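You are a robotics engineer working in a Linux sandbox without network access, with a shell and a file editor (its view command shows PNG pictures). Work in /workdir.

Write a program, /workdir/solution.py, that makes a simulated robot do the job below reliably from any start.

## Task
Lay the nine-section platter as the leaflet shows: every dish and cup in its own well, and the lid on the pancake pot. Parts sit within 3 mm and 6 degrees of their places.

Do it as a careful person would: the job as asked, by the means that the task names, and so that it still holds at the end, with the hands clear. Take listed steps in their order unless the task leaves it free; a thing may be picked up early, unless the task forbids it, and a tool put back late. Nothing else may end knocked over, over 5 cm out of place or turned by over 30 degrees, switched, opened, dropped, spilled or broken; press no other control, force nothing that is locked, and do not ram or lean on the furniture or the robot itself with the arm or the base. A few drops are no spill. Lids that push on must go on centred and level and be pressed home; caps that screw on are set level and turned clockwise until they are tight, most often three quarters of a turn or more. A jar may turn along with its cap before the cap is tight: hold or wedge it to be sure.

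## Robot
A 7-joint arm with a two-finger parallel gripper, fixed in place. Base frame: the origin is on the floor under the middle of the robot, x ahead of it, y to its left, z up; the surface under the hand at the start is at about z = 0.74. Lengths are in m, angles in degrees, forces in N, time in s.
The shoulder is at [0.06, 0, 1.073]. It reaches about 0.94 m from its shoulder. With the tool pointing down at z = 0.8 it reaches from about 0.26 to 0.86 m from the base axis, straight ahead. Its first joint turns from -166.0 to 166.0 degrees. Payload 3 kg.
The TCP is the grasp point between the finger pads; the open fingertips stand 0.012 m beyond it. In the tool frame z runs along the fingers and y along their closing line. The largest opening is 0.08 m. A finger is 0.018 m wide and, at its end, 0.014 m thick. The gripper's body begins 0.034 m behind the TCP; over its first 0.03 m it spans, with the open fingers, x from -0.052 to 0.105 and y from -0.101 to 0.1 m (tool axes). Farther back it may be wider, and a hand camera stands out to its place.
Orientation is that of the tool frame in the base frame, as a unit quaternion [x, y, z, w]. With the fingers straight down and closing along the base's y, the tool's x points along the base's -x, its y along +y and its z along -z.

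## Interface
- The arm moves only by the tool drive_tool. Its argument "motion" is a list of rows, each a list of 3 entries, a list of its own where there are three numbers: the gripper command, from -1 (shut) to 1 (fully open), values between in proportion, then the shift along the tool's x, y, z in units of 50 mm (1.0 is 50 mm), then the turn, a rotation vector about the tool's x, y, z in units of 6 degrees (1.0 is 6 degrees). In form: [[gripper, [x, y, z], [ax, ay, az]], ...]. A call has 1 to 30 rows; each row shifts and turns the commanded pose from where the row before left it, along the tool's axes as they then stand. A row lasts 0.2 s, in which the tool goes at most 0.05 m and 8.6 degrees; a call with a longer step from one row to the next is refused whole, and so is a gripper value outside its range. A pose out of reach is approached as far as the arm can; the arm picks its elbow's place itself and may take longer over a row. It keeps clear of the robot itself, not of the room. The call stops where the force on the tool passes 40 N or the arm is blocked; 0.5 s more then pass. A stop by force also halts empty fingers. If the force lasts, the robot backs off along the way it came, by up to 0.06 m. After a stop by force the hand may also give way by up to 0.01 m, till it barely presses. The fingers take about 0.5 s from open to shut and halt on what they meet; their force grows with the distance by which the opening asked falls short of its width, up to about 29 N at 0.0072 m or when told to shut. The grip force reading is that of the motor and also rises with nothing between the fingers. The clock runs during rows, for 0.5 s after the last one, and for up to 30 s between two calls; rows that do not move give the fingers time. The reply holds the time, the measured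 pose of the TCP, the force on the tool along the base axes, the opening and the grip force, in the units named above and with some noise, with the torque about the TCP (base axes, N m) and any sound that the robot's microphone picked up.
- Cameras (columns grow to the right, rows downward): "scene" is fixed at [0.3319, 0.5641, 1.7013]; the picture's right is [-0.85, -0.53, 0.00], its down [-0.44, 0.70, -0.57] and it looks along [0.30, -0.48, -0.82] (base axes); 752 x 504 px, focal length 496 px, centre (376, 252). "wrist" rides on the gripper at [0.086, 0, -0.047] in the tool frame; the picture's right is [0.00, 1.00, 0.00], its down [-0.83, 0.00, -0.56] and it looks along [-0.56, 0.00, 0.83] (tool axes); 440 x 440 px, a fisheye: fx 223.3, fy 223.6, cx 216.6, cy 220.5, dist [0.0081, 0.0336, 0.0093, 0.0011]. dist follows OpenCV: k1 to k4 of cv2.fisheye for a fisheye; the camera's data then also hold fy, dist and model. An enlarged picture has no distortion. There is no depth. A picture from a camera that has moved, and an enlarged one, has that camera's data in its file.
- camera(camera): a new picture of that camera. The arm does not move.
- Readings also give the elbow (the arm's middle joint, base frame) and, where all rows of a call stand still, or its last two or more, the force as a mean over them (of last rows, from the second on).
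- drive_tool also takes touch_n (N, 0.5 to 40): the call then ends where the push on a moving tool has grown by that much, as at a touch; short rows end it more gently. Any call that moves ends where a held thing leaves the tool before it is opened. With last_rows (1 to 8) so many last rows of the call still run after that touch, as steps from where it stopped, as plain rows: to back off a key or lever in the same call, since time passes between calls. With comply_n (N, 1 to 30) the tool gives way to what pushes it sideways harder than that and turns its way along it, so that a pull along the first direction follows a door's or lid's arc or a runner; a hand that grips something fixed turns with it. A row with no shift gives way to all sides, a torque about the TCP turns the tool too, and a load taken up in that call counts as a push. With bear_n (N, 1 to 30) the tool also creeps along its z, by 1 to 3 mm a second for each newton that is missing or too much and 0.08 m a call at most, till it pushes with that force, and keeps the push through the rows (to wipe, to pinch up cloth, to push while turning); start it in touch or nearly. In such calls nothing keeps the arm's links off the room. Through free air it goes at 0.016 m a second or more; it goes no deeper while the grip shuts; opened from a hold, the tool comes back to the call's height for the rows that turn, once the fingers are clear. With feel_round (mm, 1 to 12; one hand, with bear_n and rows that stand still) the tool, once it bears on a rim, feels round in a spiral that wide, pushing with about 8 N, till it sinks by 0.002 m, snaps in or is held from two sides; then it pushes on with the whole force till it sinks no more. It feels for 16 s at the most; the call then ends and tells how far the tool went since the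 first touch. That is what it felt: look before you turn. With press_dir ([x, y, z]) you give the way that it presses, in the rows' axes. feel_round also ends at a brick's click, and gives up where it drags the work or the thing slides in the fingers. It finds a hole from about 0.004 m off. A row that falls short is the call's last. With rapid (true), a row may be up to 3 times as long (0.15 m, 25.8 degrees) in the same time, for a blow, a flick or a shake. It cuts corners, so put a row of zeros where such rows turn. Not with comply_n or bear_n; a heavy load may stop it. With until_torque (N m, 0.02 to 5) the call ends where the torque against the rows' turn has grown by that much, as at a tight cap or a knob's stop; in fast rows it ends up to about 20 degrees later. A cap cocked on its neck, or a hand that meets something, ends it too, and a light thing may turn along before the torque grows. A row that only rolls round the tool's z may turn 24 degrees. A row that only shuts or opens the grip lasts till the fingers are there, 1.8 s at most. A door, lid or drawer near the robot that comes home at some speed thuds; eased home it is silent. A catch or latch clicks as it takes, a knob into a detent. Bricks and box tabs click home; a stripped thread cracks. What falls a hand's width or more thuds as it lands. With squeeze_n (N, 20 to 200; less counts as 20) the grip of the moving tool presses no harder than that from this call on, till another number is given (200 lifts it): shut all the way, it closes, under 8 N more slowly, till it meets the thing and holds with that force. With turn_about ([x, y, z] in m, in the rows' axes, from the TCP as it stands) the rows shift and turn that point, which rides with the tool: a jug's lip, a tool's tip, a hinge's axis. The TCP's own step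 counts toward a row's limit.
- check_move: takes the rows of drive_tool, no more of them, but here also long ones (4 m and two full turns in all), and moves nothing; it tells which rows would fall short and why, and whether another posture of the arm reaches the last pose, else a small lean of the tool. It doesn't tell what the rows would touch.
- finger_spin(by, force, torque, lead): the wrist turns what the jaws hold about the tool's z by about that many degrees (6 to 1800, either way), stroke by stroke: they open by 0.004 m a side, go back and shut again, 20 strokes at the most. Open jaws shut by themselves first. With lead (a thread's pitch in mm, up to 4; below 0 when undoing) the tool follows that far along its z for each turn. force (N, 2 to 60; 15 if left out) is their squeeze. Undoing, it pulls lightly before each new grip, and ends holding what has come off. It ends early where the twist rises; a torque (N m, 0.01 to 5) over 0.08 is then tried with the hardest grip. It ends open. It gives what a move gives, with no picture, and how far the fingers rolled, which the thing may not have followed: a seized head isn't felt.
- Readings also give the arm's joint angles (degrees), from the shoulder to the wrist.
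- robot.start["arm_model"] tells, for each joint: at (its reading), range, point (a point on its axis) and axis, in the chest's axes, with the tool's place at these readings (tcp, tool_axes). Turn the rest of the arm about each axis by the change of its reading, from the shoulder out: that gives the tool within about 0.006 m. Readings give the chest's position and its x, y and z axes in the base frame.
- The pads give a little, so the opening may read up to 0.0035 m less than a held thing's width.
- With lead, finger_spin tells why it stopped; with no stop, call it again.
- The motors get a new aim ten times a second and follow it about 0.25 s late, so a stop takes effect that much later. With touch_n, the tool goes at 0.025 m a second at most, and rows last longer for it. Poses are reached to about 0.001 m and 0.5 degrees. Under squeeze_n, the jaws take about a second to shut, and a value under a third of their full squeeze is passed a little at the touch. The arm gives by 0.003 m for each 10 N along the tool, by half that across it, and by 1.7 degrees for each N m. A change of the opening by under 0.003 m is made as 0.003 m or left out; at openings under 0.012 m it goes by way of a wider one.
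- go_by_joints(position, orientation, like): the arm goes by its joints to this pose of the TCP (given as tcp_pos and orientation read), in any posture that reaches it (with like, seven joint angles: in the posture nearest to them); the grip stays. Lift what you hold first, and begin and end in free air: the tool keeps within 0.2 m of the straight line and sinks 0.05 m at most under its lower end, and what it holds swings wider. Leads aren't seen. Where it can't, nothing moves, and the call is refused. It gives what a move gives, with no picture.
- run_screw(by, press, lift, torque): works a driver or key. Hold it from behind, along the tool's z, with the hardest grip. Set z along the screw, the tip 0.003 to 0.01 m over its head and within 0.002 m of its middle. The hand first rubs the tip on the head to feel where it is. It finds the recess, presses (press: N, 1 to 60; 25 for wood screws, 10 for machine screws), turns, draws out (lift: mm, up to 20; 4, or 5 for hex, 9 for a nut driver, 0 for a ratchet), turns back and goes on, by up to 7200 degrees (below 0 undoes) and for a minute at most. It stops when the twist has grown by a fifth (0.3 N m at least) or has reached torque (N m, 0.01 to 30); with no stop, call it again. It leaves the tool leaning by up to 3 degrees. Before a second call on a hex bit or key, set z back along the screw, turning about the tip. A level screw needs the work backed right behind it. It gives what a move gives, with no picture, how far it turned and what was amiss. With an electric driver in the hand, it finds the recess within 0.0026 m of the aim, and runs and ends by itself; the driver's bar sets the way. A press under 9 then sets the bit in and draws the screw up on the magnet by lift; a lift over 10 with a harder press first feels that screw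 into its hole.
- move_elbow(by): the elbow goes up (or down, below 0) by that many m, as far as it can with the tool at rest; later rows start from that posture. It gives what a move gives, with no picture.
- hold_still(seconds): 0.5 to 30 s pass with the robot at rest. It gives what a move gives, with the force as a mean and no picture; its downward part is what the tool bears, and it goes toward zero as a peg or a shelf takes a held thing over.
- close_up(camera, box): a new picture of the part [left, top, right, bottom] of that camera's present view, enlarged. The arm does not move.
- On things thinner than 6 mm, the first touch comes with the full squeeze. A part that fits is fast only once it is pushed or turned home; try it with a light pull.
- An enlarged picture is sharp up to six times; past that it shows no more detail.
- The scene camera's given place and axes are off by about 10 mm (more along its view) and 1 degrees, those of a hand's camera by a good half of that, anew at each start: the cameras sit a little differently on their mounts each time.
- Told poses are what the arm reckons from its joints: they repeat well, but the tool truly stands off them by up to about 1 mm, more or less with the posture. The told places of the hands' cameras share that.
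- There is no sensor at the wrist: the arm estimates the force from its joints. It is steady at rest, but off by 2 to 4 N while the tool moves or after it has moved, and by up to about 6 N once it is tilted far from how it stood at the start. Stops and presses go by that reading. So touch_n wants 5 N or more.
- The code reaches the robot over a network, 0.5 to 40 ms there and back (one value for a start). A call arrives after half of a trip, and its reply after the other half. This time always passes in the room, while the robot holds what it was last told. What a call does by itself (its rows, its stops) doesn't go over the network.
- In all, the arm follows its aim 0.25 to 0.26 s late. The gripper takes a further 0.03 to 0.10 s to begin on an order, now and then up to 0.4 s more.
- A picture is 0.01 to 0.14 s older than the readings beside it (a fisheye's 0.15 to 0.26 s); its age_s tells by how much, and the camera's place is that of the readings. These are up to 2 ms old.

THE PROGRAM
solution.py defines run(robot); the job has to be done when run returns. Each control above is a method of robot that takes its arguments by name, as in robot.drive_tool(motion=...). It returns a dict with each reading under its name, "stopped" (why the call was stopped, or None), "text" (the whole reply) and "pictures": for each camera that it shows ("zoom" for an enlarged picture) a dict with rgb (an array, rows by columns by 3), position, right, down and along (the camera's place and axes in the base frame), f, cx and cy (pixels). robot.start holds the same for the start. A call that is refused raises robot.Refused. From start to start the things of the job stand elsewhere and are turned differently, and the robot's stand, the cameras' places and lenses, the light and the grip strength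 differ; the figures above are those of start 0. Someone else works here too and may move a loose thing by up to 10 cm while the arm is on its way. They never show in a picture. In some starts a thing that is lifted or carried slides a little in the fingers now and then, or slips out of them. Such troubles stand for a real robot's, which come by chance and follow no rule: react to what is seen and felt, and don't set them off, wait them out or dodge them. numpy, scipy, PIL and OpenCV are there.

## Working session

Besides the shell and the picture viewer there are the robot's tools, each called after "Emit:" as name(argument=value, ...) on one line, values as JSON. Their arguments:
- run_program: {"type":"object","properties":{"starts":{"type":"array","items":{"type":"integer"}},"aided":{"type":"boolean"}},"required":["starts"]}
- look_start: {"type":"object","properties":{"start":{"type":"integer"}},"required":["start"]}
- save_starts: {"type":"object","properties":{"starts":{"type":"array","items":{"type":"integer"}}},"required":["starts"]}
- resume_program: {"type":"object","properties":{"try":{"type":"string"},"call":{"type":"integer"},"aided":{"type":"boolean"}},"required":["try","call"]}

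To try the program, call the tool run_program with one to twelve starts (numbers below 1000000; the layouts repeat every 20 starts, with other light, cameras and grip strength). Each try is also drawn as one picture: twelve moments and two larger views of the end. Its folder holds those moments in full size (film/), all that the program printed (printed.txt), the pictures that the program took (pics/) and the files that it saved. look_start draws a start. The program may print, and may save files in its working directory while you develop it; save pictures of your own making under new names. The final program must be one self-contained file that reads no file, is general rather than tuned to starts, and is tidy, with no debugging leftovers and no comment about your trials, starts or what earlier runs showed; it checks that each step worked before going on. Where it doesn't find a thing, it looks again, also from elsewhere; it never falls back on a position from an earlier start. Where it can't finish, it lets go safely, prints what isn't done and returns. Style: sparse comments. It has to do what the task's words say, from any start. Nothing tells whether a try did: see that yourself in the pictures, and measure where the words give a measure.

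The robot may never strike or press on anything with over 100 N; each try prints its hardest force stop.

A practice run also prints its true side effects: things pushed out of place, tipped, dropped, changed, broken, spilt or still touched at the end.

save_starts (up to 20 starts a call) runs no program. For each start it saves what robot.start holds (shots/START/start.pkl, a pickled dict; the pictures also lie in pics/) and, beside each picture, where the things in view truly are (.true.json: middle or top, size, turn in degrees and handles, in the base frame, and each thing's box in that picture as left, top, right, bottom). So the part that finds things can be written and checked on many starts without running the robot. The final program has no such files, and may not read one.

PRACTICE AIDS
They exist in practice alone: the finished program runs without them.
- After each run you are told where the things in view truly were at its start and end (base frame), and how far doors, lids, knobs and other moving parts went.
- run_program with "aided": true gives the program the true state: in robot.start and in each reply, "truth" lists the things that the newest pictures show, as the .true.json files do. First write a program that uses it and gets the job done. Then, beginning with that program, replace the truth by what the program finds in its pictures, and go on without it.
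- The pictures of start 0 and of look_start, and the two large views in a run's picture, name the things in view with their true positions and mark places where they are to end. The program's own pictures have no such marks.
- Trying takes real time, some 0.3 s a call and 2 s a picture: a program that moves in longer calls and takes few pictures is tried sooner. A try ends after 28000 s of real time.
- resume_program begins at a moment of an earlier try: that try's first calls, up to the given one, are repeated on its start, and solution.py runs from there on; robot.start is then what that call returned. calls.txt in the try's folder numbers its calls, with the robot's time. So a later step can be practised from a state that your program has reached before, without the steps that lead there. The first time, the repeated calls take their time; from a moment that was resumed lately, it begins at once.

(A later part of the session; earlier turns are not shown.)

```bash
cd /workdir && cat mk.sh && wc -l src/*.py dev/*.py && cat src/a_geometry.py src/b_vision.py
```

```text
#!/bin/bash
cd /workdir
if [ "$1" = final ]; then cat src/[a-y]_*.py > solution.py; else cat src/[a-y]_*.py dev/hook.py > solution.py; fi
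python3 -c "import ast;ast.parse(open('solution.py').read())" && wc solution.py
  222 src/a_geometry.py
  196 src/b_vision.py
  125 src/c_arm.py
  148 src/d_scene.py
  382 src/e_job.py
   85 dev/ba.py
   26 dev/ba2.py
   27 dev/ba3.py
   23 dev/geo0.py
   72 dev/hook.py
   25 dev/leafgeo.py
   68 dev/lib.py
   13 dev/mont.py
    6 dev/t0.py
   27 dev/t1.py
   11 dev/t10.py
   18 dev/t11.py
   11 dev/t2.py
   66 dev/t3.py
   28 dev/t4.py
   14 dev/t5.py
   14 dev/t6.py
   25 dev/t7.py
   21 dev/t8.py
   18 dev/t9.py
   17 dev/x1.py
   30 dev/x2.py
   19 dev/x3.py
   46 dev/xcore.py
 1783 total
"""Lays the nine-section platter: eight dishes, four cups, the pancake pot and its lid."""
import itertools

import cv2
import numpy as np
from scipy.ndimage import gaussian_filter1d
from scipy.spatial.transform import Rotation

TABLE = 0.74
TRAY_FLOOR = TABLE + 0.004
WELL_FLOOR, LID_SEAT = 0.010, 0.033
DISH_RING, CUP_RING = 0.0747, 0.1402
CAMERA_OFFSET = 0.086
UP = np.array([0.0, 0.0, 1.0])


# Poses are 4 x 4 matrices; angles are in degrees.

def pose(at=(0, 0, 0), turn=(0, 0, 0)):
    m = np.eye(4)
    m[:3, :3] = Rotation.from_rotvec(turn, degrees=True).as_matrix()
    m[:3, 3] = at
    return m


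def flat(x, y, z, yaw=0.0):
    return pose((x, y, z), (0, 0, yaw))


def inverse(m):
    return np.linalg.inv(m)


def apply(m, points):
    return np.asarray(points) @ m[:3, :3].T + m[:3, 3]


def turn_of(m):
    return Rotation.from_matrix(m[:3, :3]).as_rotvec(degrees=True)


def yaw_of(m):
    return np.degrees(np.arctan2(m[1, 0], m[0, 0]))


def tilt_of(m):
    return np.degrees(np.arccos(np.clip(m[2, 2], -1, 1)))


def shifted(m, by):
    return pose(by) @ m


def at_height(m, z):
    return shifted(m, (0, 0, z - m[2, 3]))


def levelled(m, z=None):
    return flat(m[0, 3], m[1, 3], m[2, 3] if z is None else z, yaw_of(m))


def apart(a, b):
    return np.linalg.norm(a[:2, 3] - b[:2, 3])


def wrap(angle, period=360.0):
    return (angle + period / 2) % period - period / 2


def heading(angle):
    return np.array([np.cos(np.radians(angle)), np.sin(np.radians(angle)), 0.0])


def polygon(apothem, sides, centre=(0, 0)):
    angles = (np.arange(sides) + 0.5) * 2 * np.pi / sides
    return np.c_[np.cos(angles), np.sin(angles)] * apothem / np.cos(np.pi / sides) + centre


def rectangle(x, y):
    return np.array([(x, y), (-x, y), (-x, -y), (x, -y)])


def trapezoid(half_depth, half_width):
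    flare = half_depth * np.tan(np.pi / 8)
    return np.array([(half_depth, -half_width - flare), (half_depth, half_width + flare),
                     (-half_depth, half_width - flare), (-half_depth, flare - half_width)])


class Prism:
    """A convex outline drawn up from one height to another."""

    def __init__(self, outline, low, high):
        sides = np.roll(outline, -1, 0) - outline
        out = np.c_[sides[:, 1], -sides[:, 0]] / np.linalg.norm(sides, axis=1)[:, None]
        self.outline = outline
        self.normals = np.vstack([np.c_[out, np.zeros(len(out))], UP, -UP])
        self.offsets = np.r_[(out * outline).sum(1), high, -low]
        self.corners = np.vstack([np.c_[outline, np.full(len(outline), z)] for z in (low, high)])

    def distance(self, where, points):
        return (apply(inverse(where), points) @ self.normals.T - self.offsets).max(-1)

    def hides(self, where, eye, points, margin):
        local = inverse(where)
        eye = apply(local, eye)
        slope = (apply(local, points) - eye) @ self.normals.T
        with np.errstate(divide="ignore", invalid="ignore"):
            t = (self.offsets + margin - self.normals @ eye) / slope
        return np.where(slope < 0, t, 0).max(1).clip(0) < np.where(slope >= 0, t, 1).min(1).clip(None, 1)


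def gap(first, second):
    """The room between two placed prisms."""
    return max((apply(inverse(here) @ there, other.corners) @ body.normals.T - body.offsets).min(0).max()
               for (body, here), (other, there) in ((first, second), (second, first)))


# An edge is sought in one colour channel, as a rise (+1) or a fall (-1) going outward; 0 is any change.
WHITE, WARM, RED = range(3)
ALWAYS, WALL_HIDDEN, WALL_SEEN = range(3)
EDGE = np.dtype([("at", float, 3), ("along", float, 3), ("out", float, 3), ("wall", float, 3),
                 ("channel", int), ("sign", int), ("when", int), ("key", bool)])


def edges(outline, z, channel, sign, spacing, when=ALWAYS, hollow=False, key=False, ends=0.002):
    parts = []
    for a, b in zip(outline, np.roll(outline, -1, 0)):
        length = np.linalg.norm(b - a)
        count = max(1, round((length - 2 * ends) / spacing))
        steps = ends + (np.arange(count) + 0.5) / count * (length - 2 * ends)
        part = np.zeros(count, EDGE)
        part["along"] = np.r_[b - a, 0] / length
        part["at"] = np.r_[a, z] + steps[:, None] * part["along"]
        part["out"] = np.cross(part["along"], UP)
        part["wall"] = -part["out"] if hollow else part["out"]
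        part["channel"], part["sign"], part["when"], part["key"] = channel, sign, when, key
        parts.append(part)
    return np.concatenate(parts)


def circle(radius, z, channel, sign, count=48, centre=(0, 0), **options):
    return edges(polygon(radius, count, centre), z, channel, sign, 1.0, ends=0.0, **options)


def flanks(radius, low, high):
    """The side contours of a cylinder in the hand, whose camera stands off along its -y."""
    heights = np.arange(low, high, 0.002)
    lines = np.zeros((2, len(heights)), EDGE)
    for line, side in zip(lines, (-1, 1)):
        out = heading(-90 + side * np.degrees(np.arccos(radius / CAMERA_OFFSET)))
        line["at"], line["along"], line["out"] = radius * out + heights[:, None] * UP, UP, out
    return lines.ravel()


def placed(lines, where):
    lines = lines.copy()
    lines["at"] = apply(where, lines["at"])
    for direction in ("along", "out", "wall"):
        lines[direction] = lines[direction] @ where[:3, :3].T
    return lines


def patch(outline, z, scales=(0.25, 0.45, 0.65)):
    points = edges(outline, z, WHITE, 0, 0.006, ends=0.0)["at"]
    return np.vstack([points * (s, s, 1) for s in scales])


class Shape:
    """A thing's model, with the origin in the middle of its foot."""

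    def __init__(self, outline, height, period, standing, held=None, width=0.0, depth=0.0, filling=None):
        self.body = Prism(outline, 0.0, height)
        self.radius = np.linalg.norm(outline, axis=1).max()
        self.height, self.period = height, period
        self.edges = np.concatenate(standing)
        self.held_edges = np.concatenate(held or standing)
        self.held_edges["key"] = True
        self.width, self.depth, self.filling = width, depth, filling


def dish():
    outside, inside = trapezoid(0.02755, 0.0281), trapezoid(0.02505, 0.0255)
    mouth = edges(inside, 0.0304, WHITE, 1, 0.0025, key=True)
    return Shape(outside, 0.030, 360, [mouth, edges(outside, 0.030, WHITE, -1, 0.0025)],
                 [mouth, edges(outside, 0.030, WHITE, 0, 0.0025, WALL_HIDDEN),
                  edges(outside, 0.0027, WHITE, 0, 0.0025, WALL_SEEN)], 0.055, 0.0145, patch(inside, 0.027))


def vessel(outer, inner, height, level, depth):
    mouth = circle(inner, height - 0.0003, WHITE, 1, key=True)
    return Shape(polygon(outer, 16), height, 0, [mouth, circle(outer, height - 0.0005, WHITE, -1)],
                 [mouth, circle(outer - 0.0003, height + 0.0001, WHITE, 0, when=WALL_HIDDEN),
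                  circle(outer, 0.0022, WHITE, 0, when=WALL_SEEN), flanks(outer, 0.004, height - 0.003)],
                 2 * outer, depth, patch(polygon(inner, 16), level))


def lid():
    upper = circle(0.029, 0.0105, RED, -1, 64, when=WALL_HIDDEN, key=True)
    lower = circle(0.029, 0.0071, RED, -1, 64, when=WALL_SEEN, key=True)
    brim = circle(0.0288, 0.0105, RED, -1, 64)
    return Shape(polygon(0.029, 16), 0.031, 0, [upper, lower],
                 [brim[brim["at"][:, 1] < 0], circle(0.029, 0.0071, WHITE, 0, 64, when=WALL_SEEN),
                  circle(0.0084, 0.0307, RED, -1, 32, when=WALL_HIDDEN)],
                 0.0175, 0.014, patch(polygon(0.029, 16), 0.012, (0.55, 0.7, 0.85)))


def platter():
    seen = dict(when=WALL_HIDDEN, key=True)
    return Shape(rectangle(0.128, 0.128), 0.023, 90, [
        edges(rectangle(0.128, 0.128), 0.0225, WARM, 1, 0.005, ends=0.004, **seen),
        edges(polygon(0.1040, 8), 0.0225, WARM, -1, 0.005, hollow=True, ends=0.005, **seen),
        edges(polygon(0.0457, 8), 0.0167, WARM, 1, 0.005, ends=0.004, **seen),
        circle(0.0303, 0.0167, WARM, -1, 32, hollow=True, **seen),
        *[circle(0.0182, 0.0225, WARM, -1, 24, CUP_RING * heading(a)[:2], hollow=True, **seen)
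          for a in (45, 135, 225, 315)]])


DISH, LID, PLATTER = dish(), lid(), platter()
CUP = vessel(0.0170, 0.0147, 0.034, 0.031, 0.018)
POT = vessel(0.0290, 0.0257, 0.040, 0.032, 0.013)
TRAY = Shape(rectangle(0.155, 0.125), 0.014, 180,
             [edges(rectangle(0.155, 0.125), 0.013, WARM, 1, 0.006, key=True, ends=0.025)])


HAND = Prism(rectangle(0.033, 0.102), -0.12, -0.033)
FINGER = Prism(rectangle(0.010, 0.015), -0.034, 0.012)


class View:
    """A wrist picture, with the hand's pose and opening as they were read beside it."""

    def __init__(self, picture, tool, opening, mount):
        self.lens, self.tool, self.mount = picture, tool, mount
        self.told = np.eye(4)
        axes = np.c_[picture["right"], picture["down"], picture["along"]]
        self.told[:3, :3], self.told[:3, 3] = Rotation.from_matrix(axes).as_matrix(), picture["position"]
        self.rgb = picture["rgb"].astype(np.float32)
        r, g, b = cv2.split(self.rgb)
        self.channels = cv2.merge([self.rgb.min(2), r - b, r - 1.3 * g, self.rgb.mean(2)])
        self.hand = [(HAND, tool)] + [(FINGER, tool @ pose((0, s * (opening / 2 + 0.016), 0))) for s in (-1, 1)]

    @property
    def camera(self):
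        return self.told @ self.mount

    def project(self, points, camera=None):
        local = apply(inverse(self.camera if camera is None else camera), points)
        radius = np.hypot(local[..., 0], local[..., 1]) + 1e-12
        angle = np.arctan2(radius, local[..., 2])
        lens = self.lens
        if "dist" in lens:
            scale = angle * np.polyval([*lens["dist"][::-1], 1.0], angle ** 2) / radius
        else:
            scale = 1 / np.maximum(local[..., 2], 1e-6)
        return local[..., :2] * scale[..., None] * (lens["f"], lens.get("fy", lens["f"])) \
            + (lens["cx"] - 0.5, lens["cy"] - 0.5)

    def inside(self, pixels):
        height, width = self.rgb.shape[:2]
        off = np.abs(pixels - (width / 2, height / 2))
        inside = (off < (width / 2 - 5, height / 2 - 5)).all(-1)
        return inside & (np.linalg.norm(off, axis=-1) < 0.53 * width) if "dist" in self.lens else inside

    def sees(self, points, blockers=()):
        seen = self.inside(self.project(points))
        eye = self.camera[:3, 3]
        for body, where in self.hand:
            seen &= ~body.hides(where, eye, points, 0.0)
        for body, where in blockers:
            below = points[:, 2] < apply(where, body.corners)[:, 2].max() - 0.0015
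            seen &= ~(below & body.hides(where, eye, points, 0.002))
        return seen

    def sample(self, image, pixels):
        pixels = np.clip(pixels, -10, 2000).astype(np.float32)
        return cv2.remap(image, pixels[..., 0], pixels[..., 1], cv2.INTER_LINEAR, borderMode=cv2.BORDER_REPLICATE)

    def visible_edges(self, lines, where, blockers):
        points = apply(where, lines["at"])
        sight = self.camera[:3, 3] - points
        facing = (lines["wall"] @ where[:3, :3].T * sight).sum(1) > 0
        shown = (lines["when"] == ALWAYS) | ((lines["when"] == WALL_SEEN) == facing)
        return lines[shown & self.sees(points, blockers)]

    def trace(self, lines, where, reach):
        """Looks across each model edge for the picture's edge: its pixel, normal, offset and weight."""
        pixels = self.project(apply(where, lines["at"]))
        along = self.project(apply(where, lines["at"] + 1e-4 * lines["along"])) - pixels
        along /= np.linalg.norm(along, axis=1)[:, None] + 1e-12
        normal = along[:, ::-1] * (-1, 1)
        outward = self.project(apply(where, lines["at"] + 1e-4 * lines["out"])) - pixels
        normal *= np.where((normal * outward).sum(1) < 0, -1, 1)[:, None]
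        steps = np.arange(-reach - 2.5, reach + 2.6, 0.5)
        across = pixels[:, None] + normal[:, None] * steps[:, None]
        profile = sum(self.sample(self.channels, across + k * along[:, None]) for k in (-1.5, 0, 1.5)) / 3
        rows = np.arange(len(lines))
        slope = 2 * gaussian_filter1d(profile[rows, :, lines["channel"]], 1.4, axis=1, order=1)
        slope = np.where(lines["sign"][:, None] == 0, np.abs(slope), slope * lines["sign"][:, None])
        peaks = (slope[:, 1:-1] >= slope[:, :-2]) & (slope[:, 1:-1] > slope[:, 2:]) & (np.abs(steps[1:-1]) <= reach)
        merit = np.where(peaks, slope[:, 1:-1] * np.exp(-0.5 * (steps[1:-1] / reach) ** 2), 0)
        best = merit.argmax(1) + 1
        before, peak, after = (slope[rows, best + k] for k in (-1, 0, 1))
        offset = steps[best] + np.clip(0.25 * (before - after) / np.minimum(before - 2 * peak + after, -1e-6), -.5, .5)
        contrast = np.where(merit.max(1) > 0, peak, 0) / (profile[rows, best, 3] + 40)
        weight = np.where(contrast > 0.012, contrast ** 2 / (contrast ** 2 + 0.04 ** 2), 0)
        return pixels + normal * offset[:, None], normal, offset, weight

    def support(self, lines, where, blockers=()):
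        """How many of the model's key edge points are in sight, and how many of them lie on an edge."""
        lines = self.visible_edges(lines[lines["key"]], where, blockers)
        if not len(lines):
            return 0, 0.0
        _, _, offset, weight = self.trace(lines, where, 2.5)
        return len(lines), float((np.minimum(1.0, 2 * weight) * np.exp(-(offset / 1.2) ** 4)).sum())


def agreement(views, lines, where, blockers=()):
    counts = np.sum([view.support(lines, where, blockers) for view in views], axis=0)
    return counts[1] / max(counts[0], min(40, 0.6 * lines["key"].sum()))


def fit(views, lines, guess, freedom, reaches, blockers=(), pivot=np.eye(4), mount_freedom=None):
    """Moves a model onto the pictures' edges.

    freedom holds the expected shifts and turns along the axes of guess @ pivot. With mount_freedom
    the camera's mount is fitted too, and changed in place.
    """
    spread = np.r_[freedom, [] if mount_freedom is None else mount_freedom]
    x = np.zeros(len(spread))
    mount = views[0].mount.copy()

    def model(x):
        x = x * spread
        where = guess @ pivot @ pose(x[:3], x[3:6]) @ inverse(pivot)
        return where, mount @ pose(x[6:9], x[9:]) if len(x) > 6 else mount

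    for reach in reaches:
        where = model(x)[0]
        found = []
        for view in views:
            seen = view.visible_edges(lines, where, blockers)
            if len(seen):
                found.append((view, seen["at"], *view.trace(seen, where, reach)))
        if not found:
            break

        def misfit(x):
            where, mount = model(x)
            return np.concatenate([((view.project(apply(where, at), view.told @ mount) - pixel) * normal).sum(1)
                                   for view, at, pixel, normal, _, _ in found])

        error = misfit(x)
        weight = np.concatenate([f[-1] for f in found])
        slopes = np.stack([(misfit(x + 1e-3 * e) - error) / 1e-3 for e in np.eye(len(x))], 1)
        step = np.zeros(len(x))
        for scale in (1.0, 0.6, 0.35, 0.25, 0.25, 0.25):
            w = weight / (1 + ((error + slopes @ step) / (scale * reach)) ** 2)
            step = -np.linalg.solve(slopes.T @ (slopes * w[:, None]) + np.eye(len(x)), slopes.T @ (w * error) + x)
        x = x + step
        if mount_freedom is not None:
            views[0].mount[:] = model(x)[1]
    return model(x)[0]


def candidates(view, shape, foot_z, centre, radius, yaws=None, count=4):
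    """The best places for a level shape within radius of centre, from a map of the picture seen from above."""
    lines = shape.edges[shape.edges["key"]]
    top = lines["at"][:, 2].max()
    cell = 0.003 if shape.radius > 0.1 else 0.0015
    half = int(shape.radius / cell) + 2
    steps = np.arange(-int(radius / cell) - half, int(radius / cell) + half + 1) * cell
    ground = np.stack(np.broadcast_arrays(centre[0] + steps[None], centre[1] + steps[:, None], foot_z + top), -1)
    pixels = view.project(ground)
    image = cv2.GaussianBlur(view.sample(view.channels, pixels), (0, 0), 0.9)
    gx, gy = (cv2.Sobel(image[..., lines["channel"][0]], cv2.CV_32F, *d, scale=1 / 8) for d in ((1, 0), (0, 1)))
    scale = view.inside(pixels) / (np.hypot(gx, gy) + 0.025 * (image[..., 3] + 40))
    gx, gy = (gx * scale).astype(np.float32), (gy * scale).astype(np.float32)
    if shape.period == 0:
        yaws = [0.0]
    elif yaws is None:
        yaws = np.arange(0, shape.period, 1.5 if shape.radius > 0.1 else 5.0)
    best, best_yaw = np.full(gx.shape, -1.0), np.zeros(gx.shape)
    for yaw in yaws:
        turn = flat(0, 0, 0, yaw)
        columns, rows = np.round(apply(turn, lines["at"])[:, :2] / cell + half).astype(int).T
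        kernel = np.zeros((2 * half + 1, 2 * half + 1, 2), np.float32)
        np.add.at(kernel, (rows, columns), apply(turn, lines["out"])[:, :2] * lines["sign"][:, None] / len(lines))
        score = cv2.filter2D(gx, -1, kernel[..., 0].copy()) + cv2.filter2D(gy, -1, kernel[..., 1].copy())
        best_yaw[score > best] = yaw
        best = np.maximum(best, score)
    best[np.hypot(steps[None], steps[:, None]) > radius] = -1
    places = []
    for _ in range(count):
        row, column = np.unravel_index(best.argmax(), best.shape)
        if best[row, column] < 0.2:
            break
        places.append((float(best[row, column]), flat(*ground[row, column, :2], foot_z, best_yaw[row, column])))
        best[np.hypot(steps[None] - steps[column], steps[:, None] - steps[row]) < 0.4 * shape.radius] = -1
    return places


def colour(view, shape, where, blockers=()):
    """The filling's colour as a share of the white rim's; the lid has none and goes by its own green."""
    rim = shape.edges[shape.edges["key"]]
    medians = []
    for points in (shape.filling, rim["at"] + 0.0012 * rim["out"]):
        points = apply(where, points)
        points = points[view.sees(points, blockers)]
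        if len(points) < 8:
            return None
        medians.append(np.median(view.sample(view.rgb, view.project(points)[None])[0], axis=0))
    return medians[0] / (1 + (medians[0][1] if shape is LID else medians[1]))


def unlikeness(first, second):
    """How far two colours differ, with little weight on brightness."""
    change = np.log(np.add(first, 0.3) / np.add(second, 0.3))
    return np.linalg.norm(change - 0.65 * change.mean())
```

```bash
cd /workdir && cat src/c_arm.py src/d_scene.py
```

```text
SHOULDER = np.array([0.06, 0.0, 1.073])
FINGERTIP = 0.012
ROW_SHIFT, ROW_TURN = 0.05, 6.0


def down(yaw, at=(0, 0, 0)):
    """The hand pointing down, with its camera looking toward yaw."""
    return flat(*at, yaw) @ pose(turn=(0, 180, 0))


def backed(tool, by):
    return tool @ pose((0, 0, -by))


def facing(tool):
    return np.degrees(np.arctan2(-tool[1, 0], -tool[0, 0]))


def twist(tool):
    """About what the last joint reads at this pose."""
    x, y = tool[:2, 3] - SHOULDER[:2]
    return wrap(np.degrees(np.arctan2(y, x)) - facing(tool) + 45) - 45


def strain(tool):
    """How many degrees the last joint is beyond its easy range."""
    return max(0.0, abs(twist(tool) + 45) - 150)


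def overreach(tool):
    """How far the wrist is beyond its easy reach from the shoulder."""
    wrist = tool[:3, 3] - 0.207 * tool[:3, 2] - SHOULDER
    along = wrist @ tool[:3, 2]
    return np.hypot(along, np.linalg.norm(wrist - along * tool[:3, 2]) - 0.088) - 0.703


def within_reach(tool):
    inward = (SHOULDER - tool[:3, 3]) * (1, 1, 0)
    return shifted(tool, inward / np.linalg.norm(inward) * max(0.0, overreach(tool) + 0.02))


def hand_points(opening):
    """Points on the fingers, and under the hand's body and camera, in the tool frame."""
    profile = [(0, 0.012), (0.007, 0.012), (0.0145, 0.012), (0, 0.003), (0.0145, 0.003), (0.0145, -0.006),
               (0.02, -0.014), (0.026, -0.022), (0.032, -0.030)]
    fingers = [(x, side * (opening / 2 + y), z) for side in (-1, 1) for x in (-0.01, 0, 0.01) for y, z in profile]
    body = itertools.product(np.linspace(-0.052, 0.033, 5), np.linspace(-0.101, 0.101, 11), [-0.034])
    camera = itertools.product(np.linspace(0.05, 0.105, 4), (-0.03, 0, 0.03), [-0.034])
    return np.array([*fingers, *body, *camera])


class Arm:
    """Drives the tool along straight lines and keeps track of its commanded pose."""

    def __init__(self, robot):
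        self.robot = robot
        self.grip = 1.0
        self.mount = np.eye(4)
        self.note(robot.start)
        self.aim = self.tool.copy()

    def note(self, reply):
        self.tool = pose(reply["tcp_pos"], Rotation.from_quat(reply["orientation"]).as_rotvec(degrees=True))
        self.opening, self.stopped = reply["width"], reply["stopped"]

    def look(self):
        return View(self.robot.camera(camera="wrist")["pictures"]["wrist"], self.tool, self.opening, self.mount)

    def line(self, start, goal, speed, unwind):
        yaws = facing(start), facing(goal)
        turn = wrap(yaws[1] - yaws[0])
        if unwind:
            turn += 360 * round((twist(start) - twist(goal) - turn) / 360)
        leans = [turn_of(inverse(down(yaw)) @ m) for yaw, m in zip(yaws, (start, goal))]
        shift = goal[:3, 3] - start[:3, 3]
        needed = max(np.linalg.norm(shift) / (0.2 * speed), np.hypot(turn, np.linalg.norm(leans[1] - leans[0])) / 7.5)
        if needed < 1:
            paces = np.ones(1)
        else:
            paces = np.r_[0.3, 0.7, np.ones(max(0, int(np.ceil(needed - 2)))), 0.7, 0.3]
        return [down(yaws[0] + t * turn, start[:3, 3] + t * shift) @ pose(turn=leans[0] + t * (leans[1] - leans[0]))
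                for t in np.cumsum(paces) / paces.sum()]

    def move(self, *goals, speed=0.1, unwind=False, **options):
        """Goes through the goals; False where the move was stopped or fell short."""
        path = [self.aim]
        for goal in goals:
            path += self.line(path[-1], goal, speed, unwind and abs(wrap(facing(goal) - facing(path[-1]))) > 5)
        path += [path[-1]] * 2
        for first in range(0, len(path) - 1, 30):
            part = path[first:first + 31]
            steps = [inverse(a) @ b for a, b in zip(part, part[1:])]
            rows = [[self.grip, (s[:3, 3] / ROW_SHIFT).tolist(), (turn_of(s) / ROW_TURN).tolist()] for s in steps]
            self.note(self.robot.drive_tool(motion=rows, **options))
            self.aim = part[-1]
            if self.stopped or self.distance(self.aim) > 0.006:
                self.resume(part)
                return False
        drift = inverse(self.aim) @ self.tool
        self.aim = self.aim @ pose(0.6 * drift[:3, 3], 0.6 * turn_of(drift))
        return True

    def distance(self, goal):
        error = inverse(goal) @ self.tool
        return np.linalg.norm(error[:3, 3]) + 0.001 * np.linalg.norm(turn_of(error))

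    def resume(self, path):
        steps = [(a, inverse(a) @ b) for a, b in zip(path, path[1:])]
        nearest = min((a @ pose(t * s[:3, 3], t * turn_of(s)) for a, s in steps for t in np.linspace(0, 1, 41)),
                      key=self.distance)
        self.aim = nearest if self.distance(nearest) < 0.003 else self.tool.copy()

    def travel(self, goal, height, speed=0.22):
        """Rises to height, crosses over and comes down to the goal."""
        ends = [at_height(m, height) for m in (self.aim, goal) if m[2, 3] < height - 0.005]
        return self.move(*ends, goal, speed=speed, unwind=True)

    def set_opening(self, opening):
        self.grip = float(np.clip(opening / 0.04 - 1, -1, 1))

    def jaws(self, opening):
        self.set_opening(opening)
        self.note(self.robot.drive_tool(motion=[[self.grip, [0, 0, 0], [0, 0, 0]]] * 2))


class Thing:
    """where is its last known pose; it belongs at place on its base."""

    def __init__(self, name, shape, base=None, place=None, tint=None):
        self.name, self.shape, self.base, self.place, self.tint = name, shape, base, place, tint
        self.where = None
        self.seen = self.laid = False

    @property
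    def solid(self):
        return self.shape.body, self.where

    @property
    def top(self):
        return apply(self.where, self.shape.body.corners)[:, 2].max()

    @property
    def target(self):
        return self.base.where @ self.place

    def in_place(self):
        error = inverse(self.target) @ self.where
        turned = self.shape.period and abs(yaw_of(error)) > 5
        return self.seen and np.linalg.norm(error[:3, 3]) < 0.003 and tilt_of(error) < 3 and not turned


def leaflet(platter):
    """The leaflet's parts in the order of its steps; the top of its plan lies along the platter's x."""
    def part(name, shape, ring, angle, tint):
        return Thing(name, shape, platter, flat(0, 0, WELL_FLOOR, angle) @ pose((ring, 0, 0)), tint)

    pot = part("pancake pot", POT, 0.0, 0, (-0.01, -0.08, -0.27))
    return [part("cucumber dish", DISH, DISH_RING, 45, (-0.75, -0.27, -1.15)),
            part("carrot dish", DISH, DISH_RING, 0, (0.03, -0.62, -1.44)),
            part("egg yolk dish", DISH, DISH_RING, 135, (0.02, -0.09, -1.33)),
            part("beef dish", DISH, DISH_RING, 90, (-0.63, -1.13, -1.39)),
            part("shrimp dish", DISH, DISH_RING, -135, (0.02, -0.26, -0.29)),
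            part("cabbage dish", DISH, DISH_RING, 180, (-0.67, -1.27, -0.54)),
            part("pepper dish", DISH, DISH_RING, -45, (-0.16, -1.29, -1.31)),
            part("mushroom dish", DISH, DISH_RING, -90, (-1.29, -1.34, -1.34)),
            part("bean paste cup", CUP, CUP_RING, -135, (-0.79, -1.23, -1.54)),
            part("pesto cup", CUP, CUP_RING, 135, (-0.76, -0.44, -1.08)),
            part("chilli paste cup", CUP, CUP_RING, 45, (-0.24, -1.29, -1.32)),
            part("mustard cup", CUP, CUP_RING, -45, (0.01, -0.18, -1.50)),
            pot,
            Thing("lid", LID, pot, pose((0, 0, LID_SEAT)), (0.72, 0.0, 0.0))]


def likeliest(things, tint):
    return None if tint is None else min(things, key=lambda thing: np.linalg.norm(tint - thing.tint))


class Scene:
    """What stands where, as the pictures have shown it."""

    def __init__(self):
        self.platter = Thing("platter", PLATTER)
        self.parts = leaflet(self.platter)
        self.trays = []

    def standing(self, but=None):
        return [part for part in self.parts if part.seen and part is not but]

    def tray_under(self, where):
        point = np.r_[where[:2, 3], TRAY_FLOOR]
        return next((tray for tray in self.trays if TRAY.body.distance(tray.where, point) < 0), None)

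    def floor(self, thing, where):
        """The height at which the thing would stand there."""
        if thing.shape is TRAY:
            return TABLE
        if thing.base.seen and apart(thing.target, where) < 0.008:
            return thing.target[2, 3]
        if PLATTER.body.distance(self.platter.where, np.r_[where[:2, 3], TRAY_FLOOR]) < 0:
            return TABLE + PLATTER.height
        return TRAY_FLOOR if self.tray_under(where) else TABLE

    def recognises(self, view, thing, where, blockers):
        if agreement([view], thing.shape.edges, where, blockers) < 0.78:
            return False
        if thing.tint is None:
            return True
        tint = colour(view, thing.shape, where, blockers)
        alike = [part for part in self.parts if part.shape is thing.shape]
        return likeliest(alike, tint) is thing and np.linalg.norm(tint - thing.tint) < 0.5

    def measure(self, view, thing, guess):
        """Fits the thing near guess, standing level if that agrees with the picture; None if it isn't there."""
        shape = thing.shape
        blockers = [part.solid for part in self.standing(thing) if part.top > guess[2, 3] + shape.height + 0.002]
        level = fit([view], shape.edges, levelled(guess, self.floor(thing, guess)),
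                    (0.005, 0.005, 1e-4, 0.01, 0.01, 5), (6, 4, 3, 2, 2), blockers)
        options = [level]
        if shape is not TRAY:
            options += [fit([view], shape.edges, start, (0.008, 0.008, 0.008, 10, 10, 8), (7, 5, 4, 3, 2, 2), blockers,
                            pose((0, 0, shape.height))) for start in (level, guess)]
        scores = [agreement([view], shape.edges, where, blockers) for where in options]
        scores[0] += 0.06
        best = options[int(np.argmax(scores))]
        return best if self.recognises(view, thing, best, blockers) else None

    def detect(self, view, things, centre, radius, floors=(TRAY_FLOOR,)):
        """Looks for the missing ones of these things round centre."""
        for shape, floor in itertools.product(dict.fromkeys(thing.shape for thing in things), floors):
            wanted = [thing for thing in things if thing.shape is shape and not thing.seen]
            for _, guess in candidates(view, shape, floor, centre, radius, count=10) if wanted else ():
                thing = wanted[0] if len(wanted) == 1 else likeliest(wanted, colour(view, shape, guess))
                where = None if thing is None or thing.seen else self.measure(view, thing, guess)
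                if where is not None:
                    thing.where, thing.seen = where, True

    def observe(self, view, things):
        """Measures again those of the things that are in sight, and looks round for any that are gone."""
        for thing in things:
            if thing.seen and view.sees(apply(thing.where, thing.shape.edges["at"])).mean() > 0.7:
                where = self.measure(view, thing, thing.where)
                if where is None:
                    thing.seen = thing.laid = False
                    self.detect(view, [thing], thing.where[:2, 3], 0.13)
                else:
                    thing.where = where

    def follow_platter(self, view, guess=None, blockers=()):
        """Measures the platter again; the laid parts ride on it."""
        guess = levelled(self.platter.where if guess is None else guess, TABLE)
        change = guess @ inverse(self.platter.where)
        blockers = [*blockers, *[(part.shape.body, change @ part.where if part.laid else part.where)
                                 for part in self.standing()]]
        where = fit([view], PLATTER.edges, guess, (0.002, 0.002, 0.001, 0.2, 0.2, 0.7), (6, 4, 3, 2, 2), blockers)
        if agreement([view], PLATTER.edges, where, blockers) < 0.5:
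            return False
        change = where @ inverse(self.platter.where)
        for thing in [self.platter, *[part for part in self.parts if part.laid]]:
            thing.where = change @ thing.where
        return True

    def room(self, points, but=None):
        solids = [self.platter.solid, *[part.solid for part in self.standing(but)]]
        return min(points[:, 2].min() - TRAY_FLOOR, *[body.distance(where, points).min() for body, where in solids])

    def overhang(self, points):
        """How far the points stand out past the platter and trays, toward the leaflet and the walls."""
        homes = [self.platter.solid, *[(TRAY.body, tray.place) for tray in self.trays]]
        corners = np.vstack([apply(where, body.corners) for body, where in homes])
        beyond = points.max(0) - corners.max(0)
        return max(0.0, beyond[0], beyond[1], corners[:, 1].min() - points[:, 1].min())
```

```bash
cd /workdir && cat src/e_job.py
```

```text
HOVER = 0.075
CRUISE = 0.85
CARRY = 0.797
MOUTH = 0.016
TOUCH = 6.0
ATTEMPTS = 7
NUDGES = [(0, 0), (0, 0), (-0.0012, 0), (0, 0.0012), (0, -0.0012), (0.0012, 0)]


class Trouble(Exception):
    """A step did not work."""


class Job:
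    def __init__(self, robot):
        self.arm = Arm(robot)
        self.scene = Scene()
        self.rest = self.arm.tool.copy()
        self.load = self.held = None

    def do(self):
        self.survey()
        for _ in range(3):
            for part in self.scene.parts:
                if not part.laid and (part.base.laid or part.base is self.scene.platter):
                    self.persist(self.lay, part)
            self.inspect()
            if all(part.laid for part in self.scene.parts):
                break
        for tray in self.scene.trays:
            self.persist(self.return_tray, tray)

    def persist(self, step, thing):
        for _ in range(ATTEMPTS):
            try:
                return step(thing)
            except Trouble as trouble:
                print(f"{thing.name}: {trouble}")
                self.let_go()

    def undone(self):
        return [f"the {part.name} is not in its place" for part in self.scene.parts if not part.laid] + \
            ["a tray is not put back" for tray in self.scene.trays if apart(tray.where, tray.place) > 0.03]

    # Looking

    def go(self, goal, height=CRUISE):
        if not self.arm.travel(goal, height):
            self.check_grip()
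            raise Trouble("the arm was stopped on its way")
        self.check_grip()

    def look_from(self, x, y, z, yaw):
        tool = within_reach(down(yaw, (x, y, z)))
        self.go(down(yaw + 180, tool[:3, 3]) if strain(tool) else tool)
        return self.arm.look()

    def survey(self):
        scene = self.scene
        self.find_platter()
        x, y = scene.platter.where[:2, 3]
        views = [self.look_from(x, y, z, yaw) for z, yaw in ((0.95, 0), (0.90, -80), (0.95, 90), (0.90, 170))]
        where = fit(views, PLATTER.edges, levelled(scene.platter.where, TABLE), (0.01, 0.01, 2e-4, 0.05, 0.05, 3),
                    (12, 10, 8, 6, 4, 3, 2, 2), mount_freedom=[0.006] * 3 + [0.7] * 3)
        if agreement(views, PLATTER.edges, where) < 0.75:
            raise Trouble("the platter could not be measured")
        scene.platter.where = where
        for side in (1, -1):
            centre = 0.62, y + side * 0.33
            view = self.look_from(centre[0] - 0.02, centre[1], 0.97, side * 90)
            tray = Thing("tray", TRAY)
            scene.detect(view, [tray], centre, 0.15, [TABLE])
            if tray.seen:
                tray.where = tray.place = flat(*tray.where[:3, 3], wrap(yaw_of(tray.where), 180))
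                scene.trays.append(tray)
            scene.detect(view, scene.parts, centre, 0.24)
        self.orient_plan()

    def orient_plan(self):
        """The platter is the same all four ways round: takes the one that faces the robot and suits the wrist."""
        platter = self.scene.platter
        dishes = [part for part in self.scene.standing() if part.shape is DISH]

        def cost(where):
            return abs(yaw_of(where)) + 10 * sum(
                min(strain(dish.where @ down(side)) + strain(where @ dish.place @ down(side)) for side in (90, -90))
                for dish in dishes)

        platter.where = min((platter.where @ flat(0, 0, 0, turn) for turn in (0, 90, 180, 270)), key=cost)

    def find_platter(self):
        scene, platter = self.scene, self.scene.platter
        spots = [(0.55, 0.03), (0.55, -0.2), (0.55, 0.25), (0.42, 0.0)]
        for x, y in spots if platter.where is None else [platter.where[:2, 3]] + spots:
            view = self.look_from(x, y, 1.0, 0)
            for _, guess in candidates(view, PLATTER, TABLE, (x + 0.03, y), 0.3, count=2):
                if platter.where is None:
                    guess = fit([view], PLATTER.edges, guess, (0.01, 0.01, 0.005, 1, 1, 3), (8, 6, 4, 3, 2))
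                    if agreement([view], PLATTER.edges, guess) > 0.7:
                        platter.where, platter.seen = guess, True
                        return
                else:
                    yaw = yaw_of(platter.where)
                    if scene.follow_platter(view, flat(*guess[:3, 3], yaw + wrap(yaw_of(guess) - yaw, 90))):
                        return
        raise Trouble("the platter was not found")

    def search(self, thing):
        """Looks for a thing from above its last place, from several sides, and then all over the table."""
        spots = [(x, y, 0.97, 0, 0.25) for y in (-0.4, 0.0, 0.4) for x in (0.62, 0.42)]
        if thing.where is not None:
            yaw = facing(self.arm.tool)
            spots[:0] = [(*thing.where[:2, 3], z, yaw + turn, 0.16) for z, turn in ((0.89, 0), (0.92, 90), (0.89, -90))]
        for x, y, z, yaw, radius in spots:
            view = self.look_from(x, y, z, yaw)
            self.scene.follow_platter(view)
            self.scene.detect(view, [thing], (x, y), radius, (TRAY_FLOOR, 0.76, 0.778))
            if thing.seen:
                return
        raise Trouble("it was not found")

    def inspect(self):
        scene = self.scene
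        view = self.look_from(*scene.platter.where[:2, 3] - (0, 0), 0.92, 0)
        if not scene.follow_platter(view):
            self.find_platter()
            view = self.look_from(*scene.platter.where[:2, 3], 0.92, 0)
        covered = [part.base for part in scene.parts if part.laid]
        shown = [part for part in scene.parts if part.laid and part not in covered]
        scene.observe(view, shown)
        for part in shown:
            part.laid = part.in_place()

    # Choosing how to hold

    def awkwardness(self, tool, opening, part):
        points = apply(tool, hand_points(opening))
        room = self.scene.room(points, part)
        return 3000 * max(0.0, 0.0025 - room) + 200 * max(0.0, 0.008 - room) + 0.3 * strain(tool) \
            + 40 * self.scene.overhang(points) + 0.003 * abs(twist(tool) - twist(self.arm.tool))

    def choose_grasp(self, part):
        """The tool's pose, the part's pose in the tool, and the opening."""
        shape = part.shape
        if shape.period:
            stances = [(0, side, slide) for side in (90, -90) for slide in (0, -0.006, 0.006)]
        else:
            stances = [(turn, 90, 0) for turn in range(0, 360, 15)]
        options = []
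        for (turn, side, slide), spare, margin in itertools.product(stances, (0, 0.005), (0.009, 0.005, 0.003)):
            grip = down(side, (0, slide, shape.height - shape.depth + FINGERTIP + spare))
            tool, opening = part.where @ flat(0, 0, 0, turn) @ grip, shape.width + 2 * margin
            cost = self.awkwardness(tool, opening, part) + 600 * spare + 300 * abs(slide) - 300 * margin
            if shape.period:
                cost += 0.3 * strain(part.target @ grip)
            options.append((cost, tool, inverse(grip), opening))
        return min(options, key=lambda option: option[0])[1:]

    def choose_release(self, part):
        """The part's turn about its place, and the opening that frees it."""
        def cost(option):
            turn, opening = option
            tool = part.target @ turn @ inverse(self.held)
            return self.awkwardness(tool, opening, part) - 100 * opening

        turns = [flat(0, 0, 0, turn) for turn in range(0, 360, part.shape.period or 15)]
        return min(itertools.product(turns, part.shape.width + np.array([0.01, 0.007, 0.0045])), key=cost)

    # Handling the parts

    def lay(self, part):
        grasp = self.approach(part)
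        if not part.in_place():
            self.pick(part, *grasp)
            self.put(part)
            view = self.arm.look()
            self.scene.follow_platter(view)
            self.scene.observe(view, [part])
            if not part.in_place():
                raise Trouble("it does not sit in its place")
        part.laid = True

    def approach(self, part):
        """Brings the open hand over the part, till a look from there confirms the grasp."""
        scene = self.scene
        for _ in range(6):
            if not part.seen:
                self.search(part)
            tool, _, opening = self.choose_grasp(part)
            if overreach(tool) > -0.005 and scene.tray_under(part.where):
                self.pull_tray(scene.tray_under(part.where))
                continue
            self.arm.set_opening(opening)
            self.go(backed(tool, HOVER))
            view = self.arm.look()
            if apart(part.where, scene.platter.where) < 0.2:
                scene.follow_platter(view)
            scene.observe(view, [part] + [other for other in scene.standing(part)
                                          if not other.laid and apart(other.where, part.where) < 0.12])
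            if part.seen:
                grasp = self.choose_grasp(part)
                if self.arm.distance(backed(grasp[0], HOVER)) < 0.025:
                    return grasp
        raise Trouble("no steady view of it")

    def pick(self, part, tool, held, opening):
        arm = self.arm
        arm.set_opening(opening)
        if not (arm.move(backed(tool, HOVER - 0.02)) and arm.move(tool, touch_n=TOUCH)):
            raise Trouble("the fingers met something on their way down")
        arm.jaws(0)
        if abs(arm.opening - part.shape.width) > 0.004:
            raise Trouble("the fingers did not close on it")
        self.load, self.held, part.seen = part, held, False
        arm.move(at_height(arm.aim, self.carrying_height()))
        self.check_grip()
        self.measure_hold(arm.look())

    def carrying_height(self):
        """The tool's height at which its load clears everything."""
        foot = max(CARRY, *[part.top + 0.012 for part in self.scene.standing()])
        lowest = apply(self.arm.aim @ self.held, self.load.shape.body.corners)[:, 2].min()
        return self.arm.aim[2, 3] + foot - lowest

    def check_grip(self):
        if self.load and self.arm.opening < self.load.shape.width - 0.005:
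            part, self.load = self.load, None
            part.where = self.arm.tool @ self.held
            raise Trouble("it slipped out of the fingers")

    def measure_hold(self, view):
        """Finds how the load sits in the fingers, where it may have slid down, along or round."""
        lines = self.load.shape.held_edges
        slides = sorted(itertools.product((0, -0.005, 0.005), (0, 0.004, 0.008), (0, -8, 8)), key=np.count_nonzero)
        best = 0.6, None
        for x, z, pitch in slides:
            guess = pose((x, 0, z), (0, pitch, 0)) @ self.held
            where = fit([view], lines, view.tool @ guess, (0.003, 0.0005, 0.003, 0.4, 4, 0.5), (6, 4, 3, 2, 2),
                        pivot=inverse(guess))
            best = max(best, (agreement([view], lines, where), where), key=lambda pair: pair[0])
            if best[0] > 0.88:
                break
        if best[1] is None:
            raise Trouble("it is not seen in the fingers")
        self.held = inverse(view.tool) @ best[1]

    def sight(self):
        """Measures the load and the platter in one picture; False where the platter is not seen."""
        view = self.arm.look()
        self.measure_hold(view)
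        return self.scene.follow_platter(view, blockers=[(self.load.shape.body, view.tool @ self.held)])

    def put(self, part):
        arm = self.arm

        def over(height, nudge=(0, 0)):
            return part.target @ pose((*nudge, height)) @ turn @ inverse(self.held)

        for _ in range(4):
            turn, opening = self.choose_release(part)
            height = self.carrying_height()
            self.go(at_height(over(0), height), height)
            if not self.sight():
                self.find_platter()
            elif apart(arm.tool, over(0)) < 0.015:
                break
        else:
            raise Trouble("its place is not in view")
        arm.move(at_height(over(0), max(height, over(MOUTH)[2, 3])))
        for nudge in NUDGES:
            arm.move(over(MOUTH), touch_n=TOUCH)
            self.check_grip()
            if not self.sight() or apart(arm.tool, over(MOUTH)) > 0.006:
                raise Trouble("its place has moved")
            arm.move(over(MOUTH, nudge))
            arm.move(over(-0.005, nudge), touch_n=2 * TOUCH if part.shape is LID else TOUCH)
            self.check_grip()
            if arm.tool[2, 3] - over(0)[2, 3] < 0.003:
                break
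        self.release(opening)

    def release(self, opening):
        arm, part = self.arm, self.load
        part.where, part.seen = arm.tool @ self.held, True
        self.load = None
        arm.jaws(opening)
        arm.move(backed(arm.aim, HOVER))

    def let_go(self):
        """Sets any load down where it was taken from, and lifts the hand clear."""
        arm, part = self.arm, self.load
        if part:
            tool = part.where @ inverse(self.held)
            if not part.shape.period:
                tool = part.where @ flat(0, 0, 0, facing(arm.aim) - facing(tool)) @ inverse(self.held)
            height = self.carrying_height()
            arm.travel(at_height(tool, height), height)
            arm.move(at_height(arm.aim, tool[2, 3] - 0.005), touch_n=TOUCH)
            self.release(part.shape.width + 0.01)
        elif arm.tool[2, 3] < CRUISE - 0.01:
            if arm.grip == -1 and arm.opening > 0.001:
                arm.jaws(arm.opening + 0.01)
            arm.move(at_height(arm.aim, CRUISE))

    # Handling the trays

    def pull_tray(self, tray):
        """Draws a tray nearer, clear of the platter, till all that is on it can be reached."""
        scene = self.scene
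        riders = [part for part in scene.standing() if scene.tray_under(part.where) is tray]
        others = [scene.platter] + [part for part in scene.standing() if part not in riders]

        def room(shift):
            return min(gap((TRAY.body, shifted(tray.where, shift)), other.solid) for other in others)

        options = []
        for angle in range(-20, 21, 5):
            way = -heading(yaw_of(tray.where) + angle)
            for length in np.arange(0.02, 0.23, 0.01):
                if room(length * way) < min(0.012, room(0 * way) + 0.04 * length):
                    break
                if all(overreach(down(0, part.where[:3, 3] + length * way + 0.03 * UP)) < -0.02 for part in riders):
                    options.append((length + 0.003 * abs(angle), length * way))
                    break
        if not options:
            raise Trouble("it is out of reach, and its tray has no room to come nearer")
        self.slide_tray(tray, shifted(tray.where, min(options, key=lambda option: option[0])[1]))

    def return_tray(self, tray):
        if apart(tray.where, tray.place) > 0.012:
            self.slide_tray(tray, tray.place)
        if apart(tray.where, tray.place) > 0.012:
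            raise Trouble("it is not back in its place")

    def view_tray(self, tray):
        scene = self.scene
        riders = [part for part in scene.standing() if scene.tray_under(part.where) is tray]
        side = np.sign(tray.where[1, 3] - scene.platter.where[1, 3])
        yaw = yaw_of(tray.where)
        view = self.look_from(*tray.where[:2, 3] - (0.03, 0), 0.97, side * 90)
        scene.observe(view, [tray] + riders)
        if not tray.seen:
            self.search(tray)
        tray.where = flat(*tray.where[:3, 3], yaw + wrap(yaw_of(tray.where) - yaw, 180))

    def slide_tray(self, tray, goal):
        """Pinches the tray's near rim and slides it over the table."""
        arm, scene, opening = self.arm, self.scene, 0.022
        self.view_tray(tray)
        grips = [down(side, (-0.1535, offset, 0.019)) for side in (90, -90) for offset in np.arange(-0.06, 0.061, 0.005)]
        grip = min(grips, key=lambda grip: 20 * abs(grip[1, 3]) + sum(
            self.awkwardness(where @ grip, opening, None) for where in (tray.where, tray.where)))
        arm.set_opening(opening)
        self.go(backed(tray.where @ grip, HOVER + 0.015))
        if not (arm.move(backed(tray.where @ grip, 0.05)) and arm.move(tray.where @ grip, touch_n=TOUCH)):
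            raise Trouble("the fingers met something at the tray's rim")
        arm.jaws(0)
        if not 0.001 < arm.opening < 0.007:
            raise Trouble("the fingers did not close on the tray's rim")
        riders = [part for part in scene.standing() if scene.tray_under(part.where) is tray]
        before = arm.tool
        arm.move(goal @ grip, speed=0.05)
        change = levelled(arm.tool @ inverse(before), 0.0)
        for thing in [tray] + riders:
            thing.where = change @ thing.where
        arm.jaws(opening)
        arm.move(backed(arm.aim, HOVER))
        self.view_tray(tray)


def run(robot):
    job = Job(robot)
    try:
        job.do()
    except (Trouble, robot.Refused) as trouble:
        print(f"Stopped: {trouble}")
    job.let_go()
    job.arm.travel(job.rest, CRUISE + 0.05)
    undone = job.undone()
    print("Not done: " + "; ".join(undone) if undone else "The platter is laid.")
```

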